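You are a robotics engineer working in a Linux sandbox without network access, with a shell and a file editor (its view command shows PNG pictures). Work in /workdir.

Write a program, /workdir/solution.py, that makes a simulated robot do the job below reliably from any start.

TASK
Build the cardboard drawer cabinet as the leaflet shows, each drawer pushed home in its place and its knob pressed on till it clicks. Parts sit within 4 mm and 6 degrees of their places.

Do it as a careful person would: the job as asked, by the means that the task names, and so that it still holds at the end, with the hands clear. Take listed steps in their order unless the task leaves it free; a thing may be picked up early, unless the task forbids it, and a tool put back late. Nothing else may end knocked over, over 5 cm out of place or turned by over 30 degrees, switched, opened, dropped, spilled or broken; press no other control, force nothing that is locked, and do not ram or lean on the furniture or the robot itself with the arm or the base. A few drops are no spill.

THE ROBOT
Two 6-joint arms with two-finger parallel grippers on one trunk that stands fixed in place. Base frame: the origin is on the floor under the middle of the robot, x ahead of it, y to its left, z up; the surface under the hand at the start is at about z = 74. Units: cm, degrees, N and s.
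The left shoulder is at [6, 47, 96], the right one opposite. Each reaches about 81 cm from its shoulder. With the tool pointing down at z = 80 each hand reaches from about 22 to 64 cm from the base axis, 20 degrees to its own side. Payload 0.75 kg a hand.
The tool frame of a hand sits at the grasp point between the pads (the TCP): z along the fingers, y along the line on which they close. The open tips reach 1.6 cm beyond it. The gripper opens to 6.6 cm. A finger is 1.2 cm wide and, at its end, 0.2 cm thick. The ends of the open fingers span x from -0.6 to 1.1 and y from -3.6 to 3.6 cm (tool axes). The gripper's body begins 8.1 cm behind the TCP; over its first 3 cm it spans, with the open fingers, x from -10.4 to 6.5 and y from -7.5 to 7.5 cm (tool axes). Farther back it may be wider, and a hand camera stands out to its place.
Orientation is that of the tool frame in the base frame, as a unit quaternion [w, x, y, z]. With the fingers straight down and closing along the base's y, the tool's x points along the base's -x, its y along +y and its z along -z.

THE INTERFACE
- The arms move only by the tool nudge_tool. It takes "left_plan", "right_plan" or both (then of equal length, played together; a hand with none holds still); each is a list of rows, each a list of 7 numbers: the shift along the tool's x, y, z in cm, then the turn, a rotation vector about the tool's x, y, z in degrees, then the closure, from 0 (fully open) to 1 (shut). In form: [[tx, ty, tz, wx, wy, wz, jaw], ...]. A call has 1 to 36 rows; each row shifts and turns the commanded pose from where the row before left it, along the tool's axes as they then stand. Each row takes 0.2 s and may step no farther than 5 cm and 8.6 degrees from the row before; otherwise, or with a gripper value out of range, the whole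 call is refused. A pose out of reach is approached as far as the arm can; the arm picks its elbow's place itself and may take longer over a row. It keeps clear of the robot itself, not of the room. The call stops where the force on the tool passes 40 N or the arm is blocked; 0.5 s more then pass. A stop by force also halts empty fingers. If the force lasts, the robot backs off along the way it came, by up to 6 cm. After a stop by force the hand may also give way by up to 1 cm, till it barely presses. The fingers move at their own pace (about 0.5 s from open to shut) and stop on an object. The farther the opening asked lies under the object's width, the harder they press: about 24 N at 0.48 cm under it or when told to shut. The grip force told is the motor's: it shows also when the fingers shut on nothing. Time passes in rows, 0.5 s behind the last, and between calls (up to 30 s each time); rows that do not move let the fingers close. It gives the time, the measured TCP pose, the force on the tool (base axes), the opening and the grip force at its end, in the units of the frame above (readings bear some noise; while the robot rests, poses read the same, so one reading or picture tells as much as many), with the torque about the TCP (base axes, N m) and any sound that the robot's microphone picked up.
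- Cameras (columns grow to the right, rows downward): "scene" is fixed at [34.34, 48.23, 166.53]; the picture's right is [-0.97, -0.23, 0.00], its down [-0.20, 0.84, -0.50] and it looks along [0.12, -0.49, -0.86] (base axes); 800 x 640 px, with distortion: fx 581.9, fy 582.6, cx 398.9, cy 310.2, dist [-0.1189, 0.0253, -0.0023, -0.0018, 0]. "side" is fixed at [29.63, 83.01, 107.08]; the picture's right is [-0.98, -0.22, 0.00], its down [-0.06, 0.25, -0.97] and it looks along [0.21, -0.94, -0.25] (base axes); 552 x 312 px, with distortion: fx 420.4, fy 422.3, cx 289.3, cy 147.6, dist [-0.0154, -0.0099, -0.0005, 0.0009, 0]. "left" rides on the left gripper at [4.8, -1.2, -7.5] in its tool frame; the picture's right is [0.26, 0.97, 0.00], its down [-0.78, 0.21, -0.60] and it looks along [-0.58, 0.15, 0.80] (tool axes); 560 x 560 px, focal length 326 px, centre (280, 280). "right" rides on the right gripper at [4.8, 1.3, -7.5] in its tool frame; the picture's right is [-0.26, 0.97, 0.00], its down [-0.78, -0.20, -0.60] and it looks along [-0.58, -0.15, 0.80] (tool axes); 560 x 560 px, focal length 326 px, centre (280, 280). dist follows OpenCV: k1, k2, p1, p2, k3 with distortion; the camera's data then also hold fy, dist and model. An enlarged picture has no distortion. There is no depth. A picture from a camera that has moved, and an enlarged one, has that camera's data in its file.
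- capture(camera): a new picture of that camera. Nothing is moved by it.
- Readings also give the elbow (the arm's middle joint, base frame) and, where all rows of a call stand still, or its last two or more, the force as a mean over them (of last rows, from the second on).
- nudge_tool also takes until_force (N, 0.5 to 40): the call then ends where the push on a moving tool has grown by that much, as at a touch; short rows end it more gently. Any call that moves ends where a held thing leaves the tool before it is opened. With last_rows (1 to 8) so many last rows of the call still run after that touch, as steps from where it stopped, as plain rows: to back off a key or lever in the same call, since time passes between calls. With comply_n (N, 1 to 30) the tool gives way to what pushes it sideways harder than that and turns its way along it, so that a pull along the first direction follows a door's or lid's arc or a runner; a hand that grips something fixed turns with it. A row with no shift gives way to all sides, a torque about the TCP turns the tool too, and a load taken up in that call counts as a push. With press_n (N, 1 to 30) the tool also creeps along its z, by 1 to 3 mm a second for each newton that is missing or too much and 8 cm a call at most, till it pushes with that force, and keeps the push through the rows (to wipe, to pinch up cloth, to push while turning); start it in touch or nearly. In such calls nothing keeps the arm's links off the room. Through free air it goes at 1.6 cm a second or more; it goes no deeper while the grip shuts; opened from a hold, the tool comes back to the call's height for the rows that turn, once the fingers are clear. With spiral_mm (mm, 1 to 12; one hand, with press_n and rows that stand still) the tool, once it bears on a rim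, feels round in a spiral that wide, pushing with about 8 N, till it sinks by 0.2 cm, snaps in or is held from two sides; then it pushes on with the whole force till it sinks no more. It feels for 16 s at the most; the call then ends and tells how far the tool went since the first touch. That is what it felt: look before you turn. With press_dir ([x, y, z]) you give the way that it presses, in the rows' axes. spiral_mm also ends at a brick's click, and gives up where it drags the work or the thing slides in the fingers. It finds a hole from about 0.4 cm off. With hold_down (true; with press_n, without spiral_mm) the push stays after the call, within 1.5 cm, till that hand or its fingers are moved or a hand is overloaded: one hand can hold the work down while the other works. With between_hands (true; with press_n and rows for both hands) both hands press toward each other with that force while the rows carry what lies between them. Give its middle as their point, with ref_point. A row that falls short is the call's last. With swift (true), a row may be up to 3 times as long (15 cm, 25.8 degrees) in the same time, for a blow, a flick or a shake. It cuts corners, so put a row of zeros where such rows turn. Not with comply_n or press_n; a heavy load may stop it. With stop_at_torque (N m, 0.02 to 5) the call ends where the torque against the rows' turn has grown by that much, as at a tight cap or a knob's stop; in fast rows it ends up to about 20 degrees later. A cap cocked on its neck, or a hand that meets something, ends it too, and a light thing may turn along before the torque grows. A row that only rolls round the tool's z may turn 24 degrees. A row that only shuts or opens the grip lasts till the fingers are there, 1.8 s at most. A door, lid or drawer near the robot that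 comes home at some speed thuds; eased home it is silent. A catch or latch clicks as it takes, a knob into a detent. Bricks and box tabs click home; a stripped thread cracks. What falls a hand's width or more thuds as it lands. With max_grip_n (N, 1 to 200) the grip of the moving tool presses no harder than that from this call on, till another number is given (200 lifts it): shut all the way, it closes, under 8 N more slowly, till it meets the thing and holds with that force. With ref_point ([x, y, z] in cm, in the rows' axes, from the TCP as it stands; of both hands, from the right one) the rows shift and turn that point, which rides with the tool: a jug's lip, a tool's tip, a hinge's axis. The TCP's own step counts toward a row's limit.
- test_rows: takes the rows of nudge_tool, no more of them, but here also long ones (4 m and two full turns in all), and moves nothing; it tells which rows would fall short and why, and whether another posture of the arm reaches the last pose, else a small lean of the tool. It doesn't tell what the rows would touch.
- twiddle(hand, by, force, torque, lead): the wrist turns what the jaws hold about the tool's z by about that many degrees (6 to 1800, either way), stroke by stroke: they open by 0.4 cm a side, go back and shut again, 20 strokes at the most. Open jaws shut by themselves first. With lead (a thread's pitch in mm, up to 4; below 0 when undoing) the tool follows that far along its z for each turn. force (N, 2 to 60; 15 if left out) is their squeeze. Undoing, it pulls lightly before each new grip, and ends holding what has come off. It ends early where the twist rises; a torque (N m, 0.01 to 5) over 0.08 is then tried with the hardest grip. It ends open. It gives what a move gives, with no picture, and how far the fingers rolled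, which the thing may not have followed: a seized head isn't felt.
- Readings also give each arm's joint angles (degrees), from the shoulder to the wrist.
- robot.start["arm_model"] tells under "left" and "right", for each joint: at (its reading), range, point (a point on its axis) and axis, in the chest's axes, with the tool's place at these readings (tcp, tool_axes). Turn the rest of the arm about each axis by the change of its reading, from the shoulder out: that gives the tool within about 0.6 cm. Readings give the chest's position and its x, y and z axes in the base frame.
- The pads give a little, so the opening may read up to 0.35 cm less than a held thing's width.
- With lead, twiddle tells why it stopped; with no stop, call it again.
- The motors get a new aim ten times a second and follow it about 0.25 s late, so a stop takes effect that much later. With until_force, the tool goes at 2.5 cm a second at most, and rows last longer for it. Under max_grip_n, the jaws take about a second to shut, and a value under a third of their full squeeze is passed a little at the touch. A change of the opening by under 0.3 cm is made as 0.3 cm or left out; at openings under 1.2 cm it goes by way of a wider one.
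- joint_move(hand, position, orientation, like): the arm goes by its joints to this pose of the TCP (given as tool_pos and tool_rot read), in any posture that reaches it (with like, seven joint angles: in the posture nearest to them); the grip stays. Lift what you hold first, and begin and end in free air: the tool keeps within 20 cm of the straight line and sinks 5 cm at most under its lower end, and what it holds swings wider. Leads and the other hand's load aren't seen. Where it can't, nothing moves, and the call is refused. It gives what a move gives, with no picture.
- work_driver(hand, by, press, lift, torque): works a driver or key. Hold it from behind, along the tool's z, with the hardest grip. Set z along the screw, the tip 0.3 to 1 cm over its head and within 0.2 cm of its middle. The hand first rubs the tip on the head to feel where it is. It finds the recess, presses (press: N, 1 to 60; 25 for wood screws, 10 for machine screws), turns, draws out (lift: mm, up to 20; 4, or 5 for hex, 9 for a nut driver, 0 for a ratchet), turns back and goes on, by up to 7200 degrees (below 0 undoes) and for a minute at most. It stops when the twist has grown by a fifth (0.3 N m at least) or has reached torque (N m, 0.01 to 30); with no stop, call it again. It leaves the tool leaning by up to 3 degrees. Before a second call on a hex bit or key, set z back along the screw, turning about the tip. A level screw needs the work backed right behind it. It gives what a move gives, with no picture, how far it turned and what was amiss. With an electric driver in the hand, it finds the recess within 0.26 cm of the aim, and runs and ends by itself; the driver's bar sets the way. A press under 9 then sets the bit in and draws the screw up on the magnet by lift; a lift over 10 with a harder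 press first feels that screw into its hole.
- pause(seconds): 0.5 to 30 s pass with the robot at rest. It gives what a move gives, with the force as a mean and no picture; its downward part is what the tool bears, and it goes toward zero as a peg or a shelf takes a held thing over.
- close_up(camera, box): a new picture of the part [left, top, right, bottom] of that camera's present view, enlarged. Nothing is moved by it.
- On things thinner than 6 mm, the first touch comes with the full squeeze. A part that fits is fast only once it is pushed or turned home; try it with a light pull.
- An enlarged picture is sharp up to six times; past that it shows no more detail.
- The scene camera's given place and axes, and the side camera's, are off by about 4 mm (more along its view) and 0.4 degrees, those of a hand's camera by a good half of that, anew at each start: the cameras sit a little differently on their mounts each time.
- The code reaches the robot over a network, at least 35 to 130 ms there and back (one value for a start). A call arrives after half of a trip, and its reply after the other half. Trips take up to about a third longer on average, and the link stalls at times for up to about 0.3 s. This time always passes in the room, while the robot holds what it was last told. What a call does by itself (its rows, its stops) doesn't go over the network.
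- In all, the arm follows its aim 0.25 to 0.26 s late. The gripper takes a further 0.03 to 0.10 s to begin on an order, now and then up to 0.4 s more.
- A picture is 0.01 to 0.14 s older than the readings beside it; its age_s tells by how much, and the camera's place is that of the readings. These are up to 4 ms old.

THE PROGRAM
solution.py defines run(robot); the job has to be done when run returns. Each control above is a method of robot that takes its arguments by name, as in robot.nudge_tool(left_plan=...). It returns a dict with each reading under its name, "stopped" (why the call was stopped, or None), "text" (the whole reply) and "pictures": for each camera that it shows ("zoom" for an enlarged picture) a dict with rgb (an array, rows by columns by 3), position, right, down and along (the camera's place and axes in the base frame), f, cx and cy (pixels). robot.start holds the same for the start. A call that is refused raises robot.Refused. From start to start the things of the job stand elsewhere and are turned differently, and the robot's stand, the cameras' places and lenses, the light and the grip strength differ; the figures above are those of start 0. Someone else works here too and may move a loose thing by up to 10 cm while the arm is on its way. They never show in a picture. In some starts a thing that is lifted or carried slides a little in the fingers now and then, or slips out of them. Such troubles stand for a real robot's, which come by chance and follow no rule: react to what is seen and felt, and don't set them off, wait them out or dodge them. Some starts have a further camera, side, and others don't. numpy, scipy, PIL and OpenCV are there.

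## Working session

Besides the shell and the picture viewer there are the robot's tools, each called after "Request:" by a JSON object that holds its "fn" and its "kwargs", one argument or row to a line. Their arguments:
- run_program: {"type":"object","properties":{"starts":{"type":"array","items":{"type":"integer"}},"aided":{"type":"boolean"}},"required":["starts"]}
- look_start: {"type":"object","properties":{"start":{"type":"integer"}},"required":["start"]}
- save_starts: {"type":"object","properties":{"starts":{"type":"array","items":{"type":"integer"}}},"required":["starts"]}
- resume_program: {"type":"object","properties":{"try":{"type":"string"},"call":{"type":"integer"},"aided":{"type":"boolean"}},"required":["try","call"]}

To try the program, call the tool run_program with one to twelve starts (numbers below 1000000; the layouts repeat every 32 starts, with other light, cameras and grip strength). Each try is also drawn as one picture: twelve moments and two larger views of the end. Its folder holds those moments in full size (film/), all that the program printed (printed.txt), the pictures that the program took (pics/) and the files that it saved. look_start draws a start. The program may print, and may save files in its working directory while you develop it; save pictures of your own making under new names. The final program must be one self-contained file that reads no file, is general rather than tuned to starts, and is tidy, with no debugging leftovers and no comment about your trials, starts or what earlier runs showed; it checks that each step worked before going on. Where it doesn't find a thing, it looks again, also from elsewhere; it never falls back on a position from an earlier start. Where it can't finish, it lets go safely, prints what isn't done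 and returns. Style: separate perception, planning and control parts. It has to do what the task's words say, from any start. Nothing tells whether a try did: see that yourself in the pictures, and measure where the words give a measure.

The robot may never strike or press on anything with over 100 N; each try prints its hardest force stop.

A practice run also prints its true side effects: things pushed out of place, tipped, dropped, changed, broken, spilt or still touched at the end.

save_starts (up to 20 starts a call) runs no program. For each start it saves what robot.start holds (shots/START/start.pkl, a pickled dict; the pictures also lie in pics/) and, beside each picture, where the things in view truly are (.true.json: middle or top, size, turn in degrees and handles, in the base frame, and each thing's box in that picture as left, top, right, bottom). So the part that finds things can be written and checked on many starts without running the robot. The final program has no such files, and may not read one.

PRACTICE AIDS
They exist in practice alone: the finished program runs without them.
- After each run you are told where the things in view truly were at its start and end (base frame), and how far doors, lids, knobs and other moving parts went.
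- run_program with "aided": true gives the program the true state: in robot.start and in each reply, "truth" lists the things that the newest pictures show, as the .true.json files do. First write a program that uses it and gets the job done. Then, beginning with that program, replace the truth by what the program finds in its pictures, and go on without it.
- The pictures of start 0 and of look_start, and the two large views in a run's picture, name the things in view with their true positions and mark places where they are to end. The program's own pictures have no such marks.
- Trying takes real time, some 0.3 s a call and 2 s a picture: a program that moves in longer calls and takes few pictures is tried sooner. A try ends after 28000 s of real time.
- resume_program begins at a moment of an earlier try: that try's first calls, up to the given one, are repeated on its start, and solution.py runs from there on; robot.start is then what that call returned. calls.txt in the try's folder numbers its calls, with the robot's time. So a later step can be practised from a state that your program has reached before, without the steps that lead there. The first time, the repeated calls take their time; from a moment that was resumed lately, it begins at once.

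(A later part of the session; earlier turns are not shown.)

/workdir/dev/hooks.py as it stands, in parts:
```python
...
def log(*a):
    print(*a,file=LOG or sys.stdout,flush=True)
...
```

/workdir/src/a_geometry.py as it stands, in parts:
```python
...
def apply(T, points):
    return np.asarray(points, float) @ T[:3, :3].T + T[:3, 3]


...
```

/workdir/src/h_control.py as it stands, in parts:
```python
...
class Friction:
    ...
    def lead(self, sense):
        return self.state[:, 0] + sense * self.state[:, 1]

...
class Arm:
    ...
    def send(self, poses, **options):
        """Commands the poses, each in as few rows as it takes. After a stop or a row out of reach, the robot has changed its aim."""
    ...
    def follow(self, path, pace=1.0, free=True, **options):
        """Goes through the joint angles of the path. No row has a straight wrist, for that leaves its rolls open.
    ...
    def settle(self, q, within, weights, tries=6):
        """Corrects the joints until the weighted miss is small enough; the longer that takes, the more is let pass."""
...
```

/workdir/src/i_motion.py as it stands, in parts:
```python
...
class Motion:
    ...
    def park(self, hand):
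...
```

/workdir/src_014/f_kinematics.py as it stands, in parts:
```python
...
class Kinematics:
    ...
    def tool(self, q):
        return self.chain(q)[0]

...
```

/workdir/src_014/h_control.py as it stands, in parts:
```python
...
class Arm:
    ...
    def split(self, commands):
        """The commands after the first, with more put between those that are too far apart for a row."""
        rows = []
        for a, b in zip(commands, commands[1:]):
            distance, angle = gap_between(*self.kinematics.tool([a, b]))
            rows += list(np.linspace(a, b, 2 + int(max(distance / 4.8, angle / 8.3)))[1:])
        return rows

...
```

```bash
cd /workdir; cat > dev/t13.py <<'E'
import sys,re,glob,numpy as np
np.set_printoptions(precision=2,suppress=True,linewidth=170)
R=[]
for f in sum([glob.glob(p+'/settle.txt') for p in sys.argv[1:]],[]):
    for l in open(f):
        v=[np.array([float(x) for x in g.split()]) for g in re.findall(r'\[([^\]]*)\]',l)]
        R.append(v)
R=np.array(R); e0,e,c,s=R.transpose(1,0,2); print(len(R))
for j in range(6):
    d=e[:,j]-e0[:,j]
    for lo,hi in((0,.05),(.05,.15),(.15,.3),(.3,.6),(.6,3)):
        m=(abs(e0[:,j])>=lo)&(abs(e0[:,j])<hi)
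        if m.sum()>5:
            sg=-np.sign(e0[m,j])
            print(j,'|e0| %.2f-%.2f n%4d'%(lo,hi,m.sum()),'progress pct',np.percentile(d[m]*sg,[10,25,50,75,90]),' final rms %.2f'%np.sqrt((e[m,j]**2).mean()))
E
python dev/t13.py 'runs/020_start*' runs/021_start0
```

```text
1072
0 |e0| 0.00-0.05 n 295 progress pct [-0.05 -0.02  0.    0.02  0.07]  final rms 0.06
0 |e0| 0.05-0.15 n 479 progress pct [-0.02  0.    0.03  0.09  0.18]  final rms 0.09
0 |e0| 0.15-0.30 n 199 progress pct [0.   0.06 0.17 0.28 0.36]  final rms 0.13
0 |e0| 0.30-0.60 n  63 progress pct [0.02 0.21 0.37 0.46 0.56]  final rms 0.21
0 |e0| 0.60-3.00 n  36 progress pct [0.07 0.53 0.91 1.09 1.34]  final rms 0.30
1 |e0| 0.00-0.05 n 182 progress pct [-0.12 -0.05 -0.    0.04  0.15]  final rms 0.12
1 |e0| 0.05-0.15 n 337 progress pct [-0.06 -0.01  0.02  0.11  0.24]  final rms 0.14
1 |e0| 0.15-0.30 n 327 progress pct [-0.02  0.02  0.13  0.3   0.4 ]  final rms 0.18
1 |e0| 0.30-0.60 n 160 progress pct [0.01 0.12 0.3  0.51 0.66]  final rms 0.23
1 |e0| 0.60-3.00 n  66 progress pct [0.49 0.62 0.82 1.08 1.35]  final rms 0.37
2 |e0| 0.00-0.05 n 132 progress pct [-0.16 -0.04  0.    0.08  0.21]  final rms 0.20
2 |e0| 0.05-0.15 n 254 progress pct [-0.14 -0.03  0.05  0.2   0.38]  final rms 0.23
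2 |e0| 0.15-0.30 n 282 progress pct [-0.05  0.03  0.22  0.39  0.56]  final rms 0.26
2 |e0| 0.30-0.60 n 273 progress pct [0.02 0.19 0.4  0.64 0.82]  final rms 0.31
2 |e0| 0.60-3.00 n 129 progress pct [0.25 0.56 0.91 1.28 1.79]  final rms 0.42
3 |e0| 0.00-0.05 n 142 progress pct [-0.17 -0.04  0.01  0.11  0.22]  final rms 0.17
3 |e0| 0.05-0.15 n 309 progress pct [-0.19 -0.07  0.01  0.09  0.24]  final rms 0.22
3 |e0| 0.15-0.30 n 300 progress pct [-0.09  0.    0.11  0.29  0.47]  final rms 0.23
3 |e0| 0.30-0.60 n 225 progress pct [-0.01  0.18  0.42  0.62  0.84]  final rms 0.35
3 |e0| 0.60-3.00 n  95 progress pct [0.22 0.4  0.82 1.21 1.56]  final rms 0.50
4 |e0| 0.00-0.05 n 135 progress pct [-0.2  -0.07  0.    0.08  0.21]  final rms 0.18
4 |e0| 0.05-0.15 n 281 progress pct [-0.21 -0.08  0.01  0.1   0.28]  final rms 0.22
4 |e0| 0.15-0.30 n 323 progress pct [-0.1  -0.01  0.11  0.3   0.51]  final rms 0.26
4 |e0| 0.30-0.60 n 234 progress pct [0.02 0.22 0.45 0.63 0.81]  final rms 0.32
4 |e0| 0.60-3.00 n  98 progress pct [0.41 0.61 0.83 1.2  1.37]  final rms 0.40
5 |e0| 0.00-0.05 n 104 progress pct [-0.27 -0.12 -0.    0.05  0.14]  final rms 0.21
5 |e0| 0.05-0.15 n 209 progress pct [-0.22 -0.07  0.01  0.16  0.29]  final rms 0.24
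5 |e0| 0.15-0.30 n 277 progress pct [-0.24 -0.07  0.03  0.17  0.29]  final rms 0.30
5 |e0| 0.30-0.60 n 297 progress pct [-0.21 -0.08  0.04  0.2   0.44]  final rms 0.45
5 |e0| 0.60-3.00 n 183 progress pct [-0.22 -0.03  0.18  0.66  1.25]  final rms 0.88
```

```bash
cd /workdir; cat > dev/x3.py <<'E'
import hooks, numpy as np, pickle
def then(job):
    import l_job as M
    DEG=M.DEG; w=job.world
    for h in w.hands.values(): h.arm.snaps=0
    job.motion.park(w.hands['left'])
    h=w.hands['right']; arm=h.arm
    q=np.array([69.5,53,64,-54.8,54.7,-78.6])*DEG
    job.motion.go(h,q,1.6); arm.follow([arm.q+np.array([-.5,1,-1,1,1,1])*DEG],0.3)
    hooks.log('friction',(arm.friction.state.T/DEG).round(2).tolist())
    q0=arm.q; base=q0+arm.friction.lead(np.zeros(6))
    def cmd(d,n=2):
        b=arm.q; G=arm.kinematics.tool(base+np.array(d)*DEG); arm.send([G]*n)
        hooks.log('cmd',np.array(d),'q',((arm.q-q0)/DEG).round(2),'tip',M.apply(arm.read,M.FINGERTIP)-M.apply(arm.kinematics.tool(q0),M.FINGERTIP))
    for k in range(6): cmd([0.]*6)
    for j in (4,3,0):
        for a in (.2,.4,.6,.8,1.,.4,0,-.2,-.4,-.6,0):
            d=[0.]*6; d[j]=a*(.5 if j==0 else 1); cmd(d)
E
```

```text
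(no output)
```

Request:
{"fn": "resume_program", "kwargs": {
  "try": "020_start0",
  "call": 1047,
  "aided": false
}}

```text
start 0: the program ran to its end; ended at 1334 s after 42 calls; force stops 0; side effects: none; picture: runs/023_start0/film.png
truly, at the start (base frame, cm): cabinet plinth middle [54.2, -1.8, 75.7], turned 26.0 degrees; cabinet wall middle [53.8, 36.9, 77.4], turned -90.0 degrees; cabinet wall middle [53.8, 33.0, 77.4], turned -90.0 degrees; cabinet wall middle [53.8, 29.1, 77.4], turned -90.0 degrees; cabinet wall middle [53.8, 25.2, 77.4], turned -90.0 degrees; cabinet wall middle [53.8, 21.3, 77.4], turned -90.0 degrees; cabinet wall middle [53.8, 17.4, 77.4], turned -90.0 degrees; cabinet wall middle [53.8, 13.5, 77.4], turned -90.0 degrees; cabinet back middle [63.8, 25.2, 80.5], turned -90.0 degrees; cabinet deck middle [64.1, -28.7, 75.8], turned 102.0 degrees; cabinet roof middle [40.7, 25.2, 76.3], turned -90.0 degrees; wide blue drawer middle [50.9, -39.8, 79.1], turned -88.0 degrees; wide green drawer middle [50.4, -27.8, 79.1], turned -88.0 degrees; narrow red drawer middle [42.6, -34.1, 79.1], turned -88.0 degrees; narrow yellow drawer middle [45.7, -50.2, 78.8], turned -170.0 degrees; narrow white drawer middle [42.3, -23.3, 79.1], turned -127.0 degrees
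truly, at the end (base frame, cm): cabinet plinth middle [50.4, -2.3, 75.7], turned -90.0 degrees; cabinet wall middle [50.2, -11.8, 85.0], turned -90.0 degrees; cabinet wall middle [50.2, 0.9, 85.0], turned -90.0 degrees; cabinet wall middle [50.1, 7.4, 85.0], turned -90.0 degrees; cabinet wall middle [50.0, -11.9, 78.8], turned 90.0 degrees; cabinet wall middle [49.9, -2.3, 78.8], turned -90.0 degrees; cabinet wall middle [50.0, 7.3, 78.8], turned -90.0 degrees; cabinet back middle [55.0, -2.2, 81.9], turned -90.0 degrees; cabinet deck middle [49.9, -2.3, 82.1], turned -90.0 degrees; cabinet roof middle [50.5, -2.2, 88.8], turned -90.0 degrees; wide blue drawer middle [49.3, 2.5, 78.6], turned -90.0 degrees; wide green drawer middle [49.3, -7.0, 78.6], turned -90.0 degrees; narrow red drawer middle [49.4, 4.1, 84.8], turned -90.0 degrees; narrow yellow drawer middle [49.4, -2.2, 84.8], turned -90.0 degrees; narrow white drawer middle [49.4, -8.7, 84.8], turned -90.0 degrees; drawer knob middle [34.5, -32.8, 75.5], turned -124.0 degrees
```

```bash
cd /workdir; cut -c1-200 runs/023_start0/log.txt
```

```text
friction [[1.76, 0.58, -0.9, 2.2, -0.03, -1.16], [0.13, 0.76, 0.23, 0.14, 0.14, 0.14]]
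cmd [0. 0. 0. 0. 0. 0.] q [ 0.02  0.02 -0.23  0.27  0.06 -0.14] tip [-0.03  0.08  0.06]
cmd [0. 0. 0. 0. 0. 0.] q [ 0.02  0.01 -0.22  0.26  0.04 -0.14] tip [-0.03  0.08  0.06]
cmd [0. 0. 0. 0. 0. 0.] q [ 0.01 -0.03 -0.16  0.27  0.   -0.13] tip [-0.03  0.07  0.06]
cmd [0. 0. 0. 0. 0. 0.] q [ 0.01 -0.03 -0.15  0.27 -0.01 -0.13] tip [-0.03  0.07  0.06]
cmd [0. 0. 0. 0. 0. 0.] q [ 0.01 -0.03 -0.15  0.27 -0.01 -0.13] tip [-0.03  0.07  0.06]
cmd [0. 0. 0. 0. 0. 0.] q [ 0.01 -0.03 -0.15  0.27 -0.01 -0.13] tip [-0.03  0.07  0.06]
cmd [0.  0.  0.  0.  0.2 0. ] q [-0.   -0.04 -0.02  0.26  0.02  0.02] tip [-0.04 -0.   -0.01]
cmd [0.  0.  0.  0.  0.4 0. ] q [-0.   -0.04  0.    0.25  0.01  0.03] tip [-0.04 -0.01 -0.02]
cmd [0.  0.  0.  0.  0.6 0. ] q [-0.01 -0.08  0.04  0.27  0.28 -0.07] tip [-0.03 -0.12  0.02]
cmd [0.  0.  0.  0.  0.8 0. ] q [-0.01 -0.08  0.02  0.29  0.32 -0.01] tip [-0.03 -0.13  0.02]
cmd [0. 0. 0. 0. 1. 0.] q [-0.01 -0.08  0.01  0.33  0.74  0.02] tip [-0.02 -0.28  0.03]
cmd [0.  0.  0.  0.  0.4 0. ] q [-0.01 -0.07  0.49 -0.37  0.12  0.58] tip [ 0.01 -0.24 -0.11]
cmd [0. 0. 0. 0. 0. 0.] q [-0.02 -0.09  0.48 -0.35  0.1   0.68] tip [ 0.01 -0.23 -0.09]
cmd [ 0.   0.   0.   0.  -0.2  0. ] q [ 0.   -0.09  0.45 -0.23 -0.08  0.31] tip [-0.03 -0.14 -0.12]
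cmd [ 0.   0.   0.   0.  -0.4  0. ] q [ 0.   -0.08  0.4  -0.2  -0.07  0.27] tip [-0.03 -0.12 -0.1 ]
cmd [ 0.   0.   0.   0.  -0.6  0. ] q [-0.03 -0.07  0.18 -0.07 -0.66  0.09] tip [-0.01  0.16 -0.04]
cmd [0. 0. 0. 0. 0. 0.] q [-0.02 -0.1   0.25 -0.03 -0.42  0.11] tip [-0.03  0.06 -0.05]
cmd [0.  0.  0.  0.2 0.  0. ] q [-0.02 -0.11  0.25 -0.03 -0.41  0.1 ] tip [-0.03  0.06 -0.04]
cmd [0.  0.  0.  0.4 0.  0. ] q [-0.02 -0.08  0.17  0.01 -0.32  0.1 ] tip [-0.02  0.05 -0.03]
cmd [0.  0.  0.  0.6 0.  0. ] q [-0.03 -0.13  0.27  0.81 -0.22 -0.  ] tip [-0.18 -0.07 -0.22]
cmd [0.  0.  0.  0.8 0.  0. ] q [-0.03 -0.11  0.19  0.87 -0.12 -0.04] tip [-0.17 -0.09 -0.21]
cmd [0. 0. 0. 1. 0. 0.] q [-0.04 -0.14  0.24  0.86 -0.17  0.01] tip [-0.17 -0.08 -0.2 ]
cmd [0.  0.  0.  0.4 0.  0. ] q [-0.03 -0.13  0.18  0.62 -0.07 -0.03] tip [-0.12 -0.08 -0.11]
cmd [0. 0. 0. 0. 0. 0.] q [-0.04 -0.17  0.2   0.35  0.   -0.01] tip [-0.06 -0.09 -0.02]
cmd [ 0.   0.   0.  -0.2  0.   0. ] q [-0.02 -0.11  0.08  0.33  0.14  0.01] tip [-0.04 -0.09  0.01]
cmd [ 0.   0.   0.  -0.4  0.   0. ] q [ 0.   -0.13  0.12 -0.21  0.06  0.07] tip [ 0.03 -0.03  0.13]
cmd [ 0.   0.   0.  -0.6  0.   0. ] q [-0.01 -0.18  0.17 -0.17 -0.01 -0.04] tip [ 0.03 -0.03  0.13]
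cmd [0. 0. 0. 0. 0. 0.] q [-0.02 -0.17  0.14 -0.17 -0.02 -0.05] tip [ 0.04 -0.02  0.13]
cmd [0.1 0.  0.  0.  0.  0. ] q [-0.   -0.18  0.18 -0.24 -0.05  0.06] tip [ 0.03 -0.01  0.15]
cmd [0.2 0.  0.  0.  0.  0. ] q [ 0.01 -0.13  0.08 -0.2   0.03  0.06] tip [ 0.03 -0.    0.15]
cmd [0.3 0.  0.  0.  0.  0. ] q [ 0.14 -0.19  0.16 -0.22 -0.03  0.15] tip [-0.1   0.09  0.17]
cmd [0.4 0.  0.  0.  0.  0. ] q [ 0.23 -0.17  0.06 -0.03  0.12  0.11] tip [-0.19  0.11  0.15]
cmd [0.5 0.  0.  0.  0.  0. ] q [ 0.29 -0.12  0.01 -0.05  0.07  0.1 ] tip [-0.24  0.19  0.14]
cmd [0.2 0.  0.  0.  0.  0. ] q [ 0.29 -0.11 -0.02 -0.04  0.1   0.19] tip [-0.24  0.18  0.14]
cmd [0. 0. 0. 0. 0. 0.] q [ 0.09 -0.13 -0.   -0.07  0.07  0.14] tip [-0.05  0.07  0.16]
cmd [-0.1  0.   0.   0.   0.   0. ] q [-0.07 -0.2   0.13 -0.01 -0.22  0.15] tip [0.05 0.03 0.13]
cmd [-0.2  0.   0.   0.   0.   0. ] q [-0.07 -0.21  0.15 -0.02 -0.24  0.16] tip [0.05 0.03 0.13]
cmd [-0.3  0.   0.   0.   0.   0. ] q [-0.18 -0.16  0.05 -0.05  0.09  0.22] tip [ 0.18 -0.13  0.15]
cmd [0. 0. 0. 0. 0. 0.] q [-0.15 -0.16  0.04 -0.02  0.29  0.18] tip [ 0.16 -0.18  0.16]
```

```bash
cd /workdir; wc -l src/*.py; cat src/h_control.py
```

```text
   235 src/a_geometry.py
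   257 src/b_parts.py
   279 src/c_edges.py
   267 src/d_belief.py
   261 src/e1_search.py
   199 src/e2_eyes.py
   103 src/e_search.py
    90 src/f_kinematics.py
    56 src/g2_site.py
   432 src/g_planner.py
   155 src/h_control.py
   111 src/i_motion.py
   130 src/j_scout.py
   288 src/k2_fitting.py
   118 src/k_skills.py
   140 src/l_job.py
  3121 total
from g2_site import *  # dev

# =============================================================================
# Control, part 1: driving one arm along joint paths
# =============================================================================

ROW_SHIFT, ROW_TURN, ROW_JOINT = 4.4, 7.6 * DEG, 11 * DEG
ROW_UNITS = np.array([1, 1, 1, DEG, DEG, DEG])
STIFFNESS = np.array([43, 265, 227, 10, 37, 10.4]) * 100  # of the joints, in N cm a radian
MOST_LEAD, LEAST_BEND = 6 * DEG, 2.5 * DEG


def read_pose(reply, side):
    w, x, y, z = reply[side + "_tool_rot"]
    return pose(reply[side + "_tool_pos"], Rotation.from_quat([x, y, z, w]).as_matrix())


def gauge(point=FINGERTIP, span=6.0, along=(0, 0, 0)):
    """Weighs a step of the tool by how far it moves a point and what lies within the span round it; a shift along a direction counts less."""
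    weights = np.diag([1, 1, 1, span, span, span])
    weights[:3, :3] -= 0.65 * np.outer(along, along)
    return weights @ step_map(shift(*point))


class Friction:
    """Learns for each joint how far its command has to lead it: a bias, plus a gap in the direction of travel."""

    def __init__(self):
        self.state = np.array([[0, -0.3, 0.1, 0, -0.2, 0], [0.1, 0.7, 0.4, 0.2, 0.25, 0.35]]).T * DEG
        self.doubt = np.array([np.diag([0.3, 0.12]) ** 2 * DEG**2] * 6)

    def lead(self, sense):
        return self.state[:, 0] + sense * self.state[:, 1]

    def travel(self, angle):
        self.doubt[:, 0, 0] += min(0.012 * angle, 0.4 * DEG) ** 2 + (0.02 * DEG) ** 2
        self.doubt[:, 1, 1] += min(0.002 * angle, 0.05 * DEG) ** 2

    def upset(self):
        """Allows for a change of load."""
        self.doubt[:, 0, 0] += (0.4 * DEG) ** 2

    def learn(self, joint, sense, lead):
        h = np.array([1, sense])
        gain = self.doubt[joint] @ h / (h @ self.doubt[joint] @ h + (0.03 * DEG) ** 2)
        self.state[joint] += gain * (lead - h @ self.state[joint])
        self.state[joint] = np.clip(self.state[joint], (-2.2 * DEG, 0.02 * DEG), (2.2 * DEG, 1.1 * DEG))
        self.doubt[joint] -= np.outer(gain, h @ self.doubt[joint])


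class Arm:
    """One arm. Joint angles here are those that the motors read."""

    def __init__(self, robot, side):
        self.robot, self.side = robot, side
        self.kinematics = Kinematics(side, robot.start)
        self.friction = Friction()
        self.closure, self.snaps = 0.0, 0
        self.take(robot.start)
        self.aim, self.sense = self.read, np.zeros(6)

    def take(self, reply):
        self.read = read_pose(reply, self.side)
        self.q = self.kinematics.refine(self.kinematics.from_reading(reply[self.side + "_joint angles"]), self.read, reply[self.side + "_elbow"])
        self.stopped, self.fell_short = reply.get("stopped"), "out of reach" in reply.get("text", "")
        self.opening = reply[self.side + "_opening"]
        self.snaps += any(line.startswith("heard") and ("snap" in line or "click" in line) for line in reply.get("text", "").splitlines())

    def note(self, read):
        """Takes in a newer reading of the tool's pose alone."""
        self.read, self.q = read, self.kinematics.refine(self.q, read, None)

    def send(self, poses, **options):
        """Commands the poses, each in as few rows as it takes. After a stop or a row out of reach, the robot has changed its aim."""
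        rows = []
        for T in poses:
            distance, angle = gap_between(self.aim, T)
            way = [blend(self.aim, T, share) for share in np.linspace(0, 1, 2 + int(max(distance / 4.9, angle / 8.4)))]
            rows += [[*map(float, step_between(A, B) / ROW_UNITS), float(self.closure)] for A, B in itertools.pairwise(way)]
            self.aim = T
        for first in range(0, len(rows), 36):
            self.take(self.robot.nudge_tool(**{self.side + "_plan": rows[first : first + 36]}, **options))
            if self.stopped or self.fell_short:
                self.aim = self.read if self.stopped else self.kinematics.tool(self.q + self.friction.lead(self.sense))
                break

    def timed(self, path, pace):
        """Points on a joint path, one a row, that start and end gently; pace is the share of the top speed."""
        fine = [path[:1]] + [np.linspace(a, b, 2 + int(np.abs(b - a).max() / DEG))[1:] for a, b in zip(path, path[1:])]
        fine = np.concatenate(fine)
        poses = self.kinematics.tool(fine)
        steps = step_between(poses[:-1], poses[1:])
        effort = np.max([np.linalg.norm(steps[:, :3], axis=1) / ROW_SHIFT, np.linalg.norm(steps[:, 3:], axis=1) / ROW_TURN, np.abs(np.diff(fine, axis=0)).max(1) / ROW_JOINT], axis=0)
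        clock = np.concatenate([[0], np.cumsum(effort / pace + 1e-9)])
        speeds = np.ones(1)
        while speeds.sum() < clock[-1]:
            rows = np.arange(len(speeds) + 1)
            speeds = np.minimum(1, 0.4 * (1 + np.minimum(rows, rows[::-1])))
        marks = np.cumsum(speeds) / speeds.sum() * clock[-1]
        return np.column_stack([np.interp(marks, clock, joint) for joint in fine.T])

    def follow(self, path, pace=1.0, free=True, **options):
        """Goes through the joint angles of the path. No row has a straight wrist, for that leaves its rolls open.
        In free air the arm's lag teaches the friction model."""
        before = self.q
        points = self.timed(np.array([before, *path]), 0.9 * pace)
        self.friction.travel(np.abs(points[-1] - before).sum())
        commands, last = [], before
        for q in points:
            self.sense = np.clip(self.sense + (q - last) / (0.015 * DEG), -1, 1)
            commands.append(q + self.friction.lead(self.sense))
            last = q
        commands = np.array(commands)
        straight = np.flatnonzero(np.abs(commands[:-1, 4]) < LEAST_BEND)
        commands[straight, 4] = np.copysign(LEAST_BEND, commands[straight, 4])
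        self.send(self.kinematics.tool([*commands, commands[-1]]), **options)
        leads = commands[-1] - self.q
        if free and not (self.stopped or self.fell_short) and np.abs(leads).max() < MOST_LEAD:
            for joint in np.flatnonzero(np.abs(self.sense) == 1):
                stuck = abs(self.q[joint] - before[joint]) < 0.25 * abs(last[joint] - before[joint])
                self.friction.learn(joint, self.sense[joint], leads[joint] + stuck * self.sense[joint] * 0.08 * DEG)

    def settle(self, q, within, weights, tries=6):
        """Corrects the joints until the weighted miss is small enough; the longer that takes, the more is let pass."""
        for attempt in range(tries + 1):
            slopes = weights @ self.kinematics.jacobian(q)
            miss = np.linalg.norm(slopes @ (q - self.q))
            if miss < within * (1 + 0.3 * attempt) or attempt == tries:
                break
            matters = np.linalg.norm(slopes, axis=0) * np.abs(q - self.q) > 0.35 * miss
            self.follow([np.where(matters, q, self.q)])
            if self.stopped or self.fell_short:
                break
        return miss

    def torques_for(self, force, q, point):
        """The joints' torques for a force at a point of the tool. The waist is weak, so the force across the arm is kept within its means."""
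        T = self.kinematics.tool(q)
        levers = (T[:3, :3] @ (step_map(shift(*point)) @ self.kinematics.jacobian(q))[:3]).T
        across = unit(levers[0])
        for share in np.linspace(0, 1, 21):
            torques = levers @ (force - share * (force @ across) * across)
            if np.abs(torques / STIFFNESS).max() < MOST_LEAD:
                break
        return torques

    def bear(self, q, torques):
        """Commands the joints so far beyond q that they exert these torques if the arm is held there."""
        self.sense = np.clip(torques / 5, -1, 1)
        goal = self.kinematics.tool(q + self.friction.lead(self.sense) + torques / STIFFNESS)
        self.send([blend(self.aim, goal, share) for share in (1 / 3, 2 / 3, 1, 1)])

    def grip(self, opening, **options):
        self.closure = float(np.clip(1 - opening / FULL_OPENING, 0, 1))
        self.send([self.aim], **options)
```

```bash
cd /workdir; cat src/i_motion.py; cat src/k2_fitting.py
```

```text
from h_control import *  # dev

# =============================================================================
# Control, part 2: moving the true hands
# =============================================================================

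STRAINED = spread(0.08, 0.25)


class Setback(Exception):
    """A step did not go as meant; it may be tried again."""


class Motion:
    def __init__(self, world, planner):
        self.world, self.planner = world, planner

    def watch(self, hand, may_stop=False):
        """To follow every move: ends the step if the arm was stopped or has lost its load."""
        hand.catch_up()
        if hand.load is not None and hand.arm.opening < hand.slack:
            thing = hand.load
            self.world.forget(thing)
            raise Setback(f"the {thing.kind.name} has slipped out of the {hand.side} hand")
        if hand.arm.stopped and not may_stop:
            raise Setback(f"the {hand.side} arm was stopped: {hand.arm.stopped}")

    def try_to_go(self, hand, angles, opening=None):
        """Takes the hand to a posture on a free path; returns whether it got there."""
        for _ in range(3):
            path = self.planner.path(hand, angles, max(hand.arm.opening, opening or 0))
            if path is None:
                break
            if opening is not None:
                hand.arm.closure = 1 - opening / FULL_OPENING
            hand.arm.follow([q - hand.parent.offsets for q in path], 0.6 if hand.load is not None and hand.load.kind is PLINTH else 1.0)
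            self.watch(hand)
            if np.abs(hand.angles - angles).max() < 5 * DEG:
                return True
        return False

    def go(self, hand, angles, opening=None):
        """The same, with the other arm moved away if it is in the way."""
        other = self.planner.other(hand)
        taken = Room(other.bodies(), None).clearance(arm_balls(hand, angles, max(hand.arm.opening, opening or 0)))[0] < 1.5
        if (taken and other.load is None) or not self.try_to_go(hand, angles, opening):
            if other.load is None:
                self.park(other)
            if not self.try_to_go(hand, angles, opening):
                raise Setback(f"the {hand.side} arm finds no way")

    def make_room(self, stroke, load=()):
        """Parks the other hand if it is near the stroke's way."""
        other = self.planner.other(stroke.hand)
        if other.load is None and Room(other.bodies(), None).clearance(arm_balls(stroke.hand, stroke.angles, stroke.grasp.opening, load)).min() < 1.9:
            self.park(other)

    def park(self, hand):
        angles = self.planner.parking(hand)
        if np.abs(hand.angles - angles).max() > 6 * DEG:
            path = self.planner.path(hand, angles)
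            if path is None:
                raise Setback(f"the {hand.side} arm finds no way out")
            hand.arm.follow([q - hand.parent.offsets for q in path])
            self.watch(hand)

    def readings_along(self, hand, poses):
        path, last = [hand.arm.q], hand.pose
        for T in poses:
            distance, angle = gap_between(last, T)
            for share in np.linspace(0, 1, 2 + int(max(distance, angle / 3)))[1:]:
                path.append(hand.reading_for(blend(last, T, share), path[-1]))
            last = T
        if not np.all(np.isfinite(path)):
            raise Setback(f"a pose is out of the {hand.side} arm's reach")
        return path[1:]

    def glide(self, hand, *poses, pace=0.3, free=True, **options):
        """Moves the hand on straight lines through the poses; free is False if it may touch something."""
        hand.arm.follow(self.readings_along(hand, poses), pace, free, **options)
        self.watch(hand, "until_force" in options)

    def reach(self, hand, T, within, weights=gauge()):
        """Brings the hand to a pose in free air, as exactly as the weights ask."""
        if np.linalg.norm(weights[:3] @ step_between(hand.pose, T)) > 0.4:
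            self.glide(hand, T)
        hand.arm.settle(self.readings_along(hand, [T])[-1], within, weights)
        self.watch(hand)

    @contextlib.contextmanager
    def pushing(self, hand, point):
        """For a hand whose point (tool axes) touches something: a function that pushes with a force and tells whether the hand stayed.
        The push is let off at the end."""
        arm, start = hand.arm, apply(hand.pose, point)

        def push(force):
            arm.bear(arm.q, arm.torques_for(force, hand.angles, point))
            hand.loosen(STRAINED)
            self.watch(hand, True)
            return not arm.stopped and np.linalg.norm(apply(hand.pose, point) - start) < 1.8

        try:
            yield push
        finally:
            arm.bear(arm.q, np.zeros(6))
            hand.loosen(9 * STRAINED)
            hand.catch_up()

    def grip(self, hand, opening, **options):
        hand.arm.grip(opening, **options)
        self.watch(hand)
from k_skills import *  # dev

# =============================================================================
# Control, part 5: fitting the parts into the cabinet
# =============================================================================

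SHIFT_TOLERANCE, TURN_TOLERANCE = 0.36, 4.5
PRESSING_FORCES = (1, 2, 2, 3, 3, 4, 4, 5, 5, 6, 7, 8)


class Insertion:
    """A held part on its way into its place. Points are shifts from that place, in its host's axes."""

    def __init__(self, thing, place, host, stroke, cameras):
        self.thing, self.place, self.host, self.stroke, self.cameras = thing, place, host, stroke, cameras
        self.hand = stroke.hand
        self.look, self.gate, self.release = np.array(stroke.entry[1:])
        self.way = np.rint(unit(self.release - self.gate))
        ahead = apply(stroke.part, thing.kind.points) @ self.way
        self.front = thing.kind.points[ahead > ahead.max() - 0.5].mean(0)

    @property
    def direction(self):
        return self.host.pose[:3, :3] @ self.way

    @property
    def gauge(self):
        """What counts when aiming: where the part's leading end is across the way."""
        return gauge(apply(self.thing.local, self.front), np.clip(0.7 * self.thing.shape.radius, 1.5, 6), self.direction @ self.hand.pose[:3, :3])

    def tool_at(self, point):
        return self.host.pose @ pose(point) @ self.stroke.part @ inverse(self.thing.local)

    def miss(self, point):
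        """The shift that would bring the part's leading end to the point."""
        return point + apply(self.stroke.part - inverse(self.host.pose) @ self.thing.pose, self.front)

    def across(self, shift):
        return shift - (shift @ self.way) * self.way

    def short_of(self, point):
        """How far the part, or one end of it, is still short of the point."""
        points = self.thing.kind.points
        return np.max((apply(pose(point) @ self.stroke.part, points) - apply(inverse(self.host.pose) @ self.thing.pose, points)) @ self.way)


class Skills(Handling):
    def look_at_work(self, cameras, *things):
        """New views of the things, with the cabinet's frame measured in them."""
        world = self.world
        views = self.eyes.shots(cameras, things)
        found = [self.eyes.measure(views, world.plinth, shifting_leeway(world.plinth))]
        found += [self.eyes.measure(views, part, 4 * play_of(part)) for part in world.frame()]
        if found[0] is False and not any(found):
            world.plinth.misses += 1
            raise Setback("the cabinet is not where it was")
        return views

    def compare(self, hand, host, cameras, slide=0.04, swing=0.5):
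        """Measures the held part and what it goes onto in the same pictures."""
        hand.load.loosen(grip_doubt(hand.load, slide, swing, 0.4 * swing))
        views = self.look_at_work(cameras, hand.load, host)
        if host.kind in DRAWERS.values():
            self.eyes.measure(views, host, 4 * play_of(host))
        if not self.measure_load(hand, views):
            self.study_load(hand)

    def post_watcher(self, stroke, thing, T):
        """Brings the other hand to where it sees a part at T, at the stroke's end; returns the cameras to work with."""
        watcher = self.planner.other(stroke.hand)
        angles = self.planner.watching(watcher, stroke, thing, T)
        if angles is not None and (np.abs(angles - watcher.angles).max() < DEG or self.motion.try_to_go(watcher, angles, FULL_OPENING)):
            return [watcher.side, stroke.hand.side]
        self.motion.park(watcher)
        return [stroke.hand.side, *self.eyes.fixed]

    def line_up(self, thing, place, stroke):
        """Brings the part before its place, on a stroke for the way that it really lies in the fingers."""
        hand, world, host = stroke.hand, self.world, self.world.host_of(place)
        for _ in range(3):
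            self.motion.go(hand, stroke.angles[0])
            cameras = self.post_watcher(stroke, thing, host.pose @ pose(stroke.entry[2]) @ stroke.part)
            self.compare(hand, host, cameras + self.eyes.fixed, 0.1, 1.2)
            held = replace(hand.grasp, pose=inverse(thing.local))
            strokes = list(itertools.islice(fittings(hand, place, host.pose, world.obstacles([thing]), world.table, [held]), 12))
            if not strokes:
                break
            stroke = min(strokes, key=lambda stroke: stroke.cost + 3 * np.abs(stroke.angles[0] - hand.angles).max())
            distance, angle = gap_between(hand.pose, hand.arm.kinematics.tool(stroke.angles[0]))
            if distance < 2.5 and angle < 12:
                return Insertion(thing, place, host, stroke, cameras)
        raise Setback(f"the {thing.kind.name} does not go in as it is held")

    def aim(self, insertion, point, within=0.07):
        """Brings the part to a point in free air, and looks again as long as that takes more than a small correction."""
        hand = insertion.hand
        for _ in range(3):
            self.compare(hand, insertion.host, insertion.cameras)
            T, front = insertion.tool_at(point()), apply(insertion.thing.local, insertion.front)
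            astray = np.linalg.norm(np.cross(apply(T, front) - apply(hand.pose, front), insertion.direction))
            self.motion.reach(hand, T, within, insertion.gauge)
            if astray < 4 * within:
                break

    def advance(self, insertion, point):
        """Moves the part, sideways first, on to a point, touching as it may, and measures where it has got to."""
        sideways = insertion.across(insertion.miss(point))
        first = [insertion.tool_at(point - 0.8 * (insertion.miss(point) - sideways))] if np.linalg.norm(sideways) > 0.15 else []
        self.motion.glide(insertion.hand, *first, insertion.tool_at(point), pace=0.12, free=False)
        self.world.jostle([insertion.host])
        self.compare(insertion.hand, insertion.host, insertion.cameras + ["scene"], 0.12, 2.0)

    def work_in(self, insertion, point, slack=0.3, tries=3):
        """Advances the part to a point. Where it is caught, it is eased back toward its way and a little beyond. Returns whether it got there."""
        ease = np.zeros(3)
        for _ in range(tries):
            self.advance(insertion, point + ease)
            if insertion.miss(point) @ insertion.way < slack:
                return True
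            ease = np.clip(ease + 0.6 * insertion.across(insertion.miss(point)), -0.35, 0.35)
        return False

    def lean_of_back(self):
        """How far the back's top edge stands off its line."""
        back = self.world.part_at("back")
        corners = apply(back.local, back.shape.vertices)
        return Y * (corners[corners[:, 2] > UPPER_FLOOR, 1].mean() - BACK_LINE)

    def lower(self, insertion):
        """Sets a wall or the back into its slot. Once well between the rails, it sinks home by itself when let go."""
        gate, release = insertion.gate, insertion.release
        self.aim(insertion, lambda: gate)
        if not self.work_in(insertion, gate - 1.05 * Z, 0.35):
            return False
        self.work_in(insertion, release - 0.12 * Z, 0.4, 2)
        return insertion.short_of(release) < gate[2] - 0.7

    def cover(self, insertion):
        """Sets the deck or the roof on the walls. The roof first catches the back's top edge and then sets it upright."""
        gate, release, is_roof = insertion.gate, insertion.release, insertion.thing.kind is ROOF
        self.aim(insertion, lambda: gate + is_roof * self.lean_of_back())
        if not self.work_in(insertion, gate - 0.95 * Z + is_roof * self.lean_of_back()):
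            return False
        self.work_in(insertion, release - 0.12 * Z, 0.3, 2)
        return insertion.short_of(release) < 0.45

    def slide(self, insertion):
        """Guides a drawer between its rails, a little above the floor, and sets it down part of the way in."""
        gate, release = insertion.gate, insertion.release
        self.aim(insertion, lambda: gate)
        self.aim(insertion, lambda: gate + (0, 1.0, -0.1))
        if not all(self.work_in(insertion, gate + (0, depth, -0.15)) for depth in (2.0, 2.9, 4.2)):
            return False
        self.advance(insertion, release + 0.15 * Z)
        return insertion.short_of(release) < 1.2

    def press(self, insertion):
        """Puts a knob on its peg and presses it till it snaps home."""
        hand, gate, snaps = insertion.hand, insertion.gate, insertion.hand.arm.snaps
        self.aim(insertion, lambda: gate - 0.4 * Y)
        for _ in range(5):
            self.aim(insertion, lambda: gate, 0.04)
            if hand.arm.snaps == snaps:
                self.advance(insertion, -0.25 * Y)
            if hand.arm.snaps == snaps and insertion.short_of(insertion.release) < PEG_LENGTH - 0.1:
                with self.motion.pushing(hand, apply(insertion.thing.local, insertion.front)) as push:
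                    for force in PRESSING_FORCES:
                        if not push(force * insertion.direction) or hand.arm.snaps > snaps:
                            break
            if hand.arm.snaps > snaps:
                return True
            self.motion.glide(hand, insertion.tool_at(gate - 0.2 * Y), pace=0.12, free=False)
        return False

    def leave(self, insertion):
        insertion.thing.detach(insertion.host, np.zeros((6, 6)))
        self.let_go(insertion.hand)
        self.back_off(insertion.hand)

    def fit(self, thing, place, stroke):
        insertion = self.line_up(thing, place, stroke)
        hand, look, gate = insertion.hand, insertion.look, insertion.gate
        insert = {WALL: self.lower, BACK: self.lower, DECK: self.cover, ROOF: self.cover, KNOB: self.press}.get(thing.kind, self.slide)
        for _ in range(3):
            self.motion.glide(hand, insertion.tool_at(look), insertion.tool_at((look + gate) / 2))
            if insert(insertion):
                break
            way_out = insertion.short_of(insertion.release) + gate @ insertion.way - insertion.release @ insertion.way
            self.motion.glide(hand, lifted(hand.pose, (min(way_out, 0) - 0.5) * insertion.direction), pace=0.15, free=False)
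        else:
            raise Setback(f"the {thing.kind.name} does not go in")
        if hand.load is not None:
            self.leave(insertion)
        self.inspect(thing, place, insertion.stroke.part, insertion.cameras)

    def inspect(self, thing, place, T, cameras):
        """Measures a part that was let go in the cabinet. It counts as built if it lies at T, or is a drawer on its way there."""
        world, host, middle = self.world, self.world.host_of(place), pose(thing.shape.middle)
        is_drawer = thing.kind in DRAWERS.values()
        thing.place = None
        world.jostle([host])
        thing.reset(host, shift(y=((thing.local - T) @ middle)[1, 3]) @ T, carried(spread(0.12, 1.5), inverse(middle)))
        leeway = carried(spread(0.6, 7), inverse(middle))
        found = self.eyes.measure(self.look_at_work(cameras + self.eyes.fixed, thing, host), thing, leeway)
        off = ((thing.local - T) @ middle)[:3, 3]
        sliding = 5.0 if is_drawer else 0.7 if thing.kind in (BACK, ROOF) else 0.3 if thing.kind is WALL else 0.0
        seated = np.linalg.norm(off / (SHIFT_TOLERANCE + sliding * Y)) < 1 and gap_between(T, thing.local)[1] < TURN_TOLERANCE + 2 * (thing.kind is BACK)
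        if thing.kind is not KNOB and not (found and seated):
            thing.detach(None, leeway / 9)
            thing.misses = 0 if found else 1
            raise Setback(f"the {place.name} does not sit in its place")
        thing.place, thing.firm = place, thing.kind in (WALL, KNOB)
        if thing.firm:
            thing.reset(host, T, np.zeros((6, 6)))
        world.rebuild()

    def push_home(self, drawer):
        """Pushes a drawer's front, with a fingertip on either side of its peg, till it is home and no farther."""
        world, place, host, short = self.world, drawer.place, drawer.parent, max(-offset_of(drawer)[1], 0.6)
        pushing = replace(place, entries=[[(0, -short - 3.5, 1.0), (0, -short - 2, 0), (0, -short - 1, 0), (0, 0, 0)]])
        options = [next(fittings(hand, pushing, host.pose, world.obstacles([drawer]), world.table, PUSHES), None) for hand in world.hands.values()]
        stroke = min(filter(None, options), key=lambda stroke: stroke.cost + np.abs(stroke.angles[0] - stroke.hand.angles).max(), default=None)
        if stroke is None:
            raise Setback(f"no hand can push the {place.name} home")
        hand = stroke.hand

        def tool_at(point):
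            return host.pose @ pose(point) @ place.pose @ stroke.grasp.pose

        def still_out():
            if not self.eyes.measure(self.look_at_work(cameras, drawer, host), drawer, 4 * play_of(drawer)):
                raise Setback(f"the {place.name} is not to be seen")
            return -offset_of(drawer)[1]

        self.motion.go(hand, stroke.angles[0], stroke.grasp.opening)
        cameras = self.post_watcher(stroke, drawer, drawer.pose)
        for point in pushing.entries[0][1:3]:
            still_out()
            self.motion.reach(hand, tool_at(point), 0.12)
        T = tool_at(-0.55 * Y)
        for _ in range(5):
            self.motion.glide(hand, T, pace=0.12, free=False)
            touched = (inverse(host.pose) @ hand.pose @ inverse(stroke.grasp.pose) - place.pose)[1, 3]
            drawer.local = shift(y=max(min(touched, 0) - offset_of(drawer)[1], 0)) @ drawer.local
            world.jostle([drawer])
            left = still_out()
            if left < 0.13:
                break
            T = lifted(hand.pose, (left - 0.03) * host.pose[:3, 1])
        self.back_off(hand)
        self.inspect(drawer, place, place.pose, cameras)

    def straighten(self, roof):
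        """Takes the roof by its handle and shifts it to its place, which also sets the back upright."""
        world, place = self.world, roof.place
        handles = [grasp for grasp in ROOF.grasps if grasp.pose[2, 3] > 2]
        options = [next(picks(hand, ROOF, roof.pose, world.obstacles([roof]), world.table, handles), None) for hand in world.hands.values()]
        stroke = min(filter(None, options), key=lambda stroke: stroke.cost, default=None)
        if stroke is None:
            raise Setback("no hand can take the roof's handle")
        hand, grasp = stroke.hand, stroke.grasp
        self.motion.go(hand, stroke.angles[0], grasp.opening)
        cameras = self.post_watcher(stroke, roof, roof.pose)
        for distance in (2.5, 0.0):
            self.look_at_work(cameras, roof)
            self.motion.reach(hand, roof.pose @ grasp.pose @ shift(z=-distance), 0.12)
        self.close_on(hand, roof, grasp)
        roof.place = None
        insertion = Insertion(roof, place, world.plinth, replace(stroke, part=place.pose, entry=place.entries[0]), cameras)
        self.compare(hand, world.plinth, cameras, 0.1, 1.2)
        self.advance(insertion, insertion.release + 0.05 * Z)
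        self.leave(insertion)
        self.inspect(roof, place, place.pose, cameras)

    def look_over(self):
        """Measures the frame and the drawers once more, from afar and from the front."""
        world, plinth = self.world, self.world.plinth
        drawers = [thing for thing in world.built() if thing.kind in DRAWERS.values()]
        self.scout.clear_view()
        world.jostle(drawers)
        for hand in world.hands.values():
            toward = heading(-plinth.pose[:3, 1]) + (-50 if hand.side == "left" else 50)
            angles = self.planner.viewpoint(hand, apply(plinth.pose, (0, -3, 8)), 28, (toward - 15, toward, toward + 15), (30, 40, 50))
            cameras = [hand.side] if angles is not None and self.motion.try_to_go(hand, angles) else []
            views = self.look_at_work(cameras + self.eyes.fixed, plinth, *world.frame())
            for drawer in drawers:
                self.eyes.measure(views, drawer, 9 * play_of(drawer))
            self.motion.park(hand)
```

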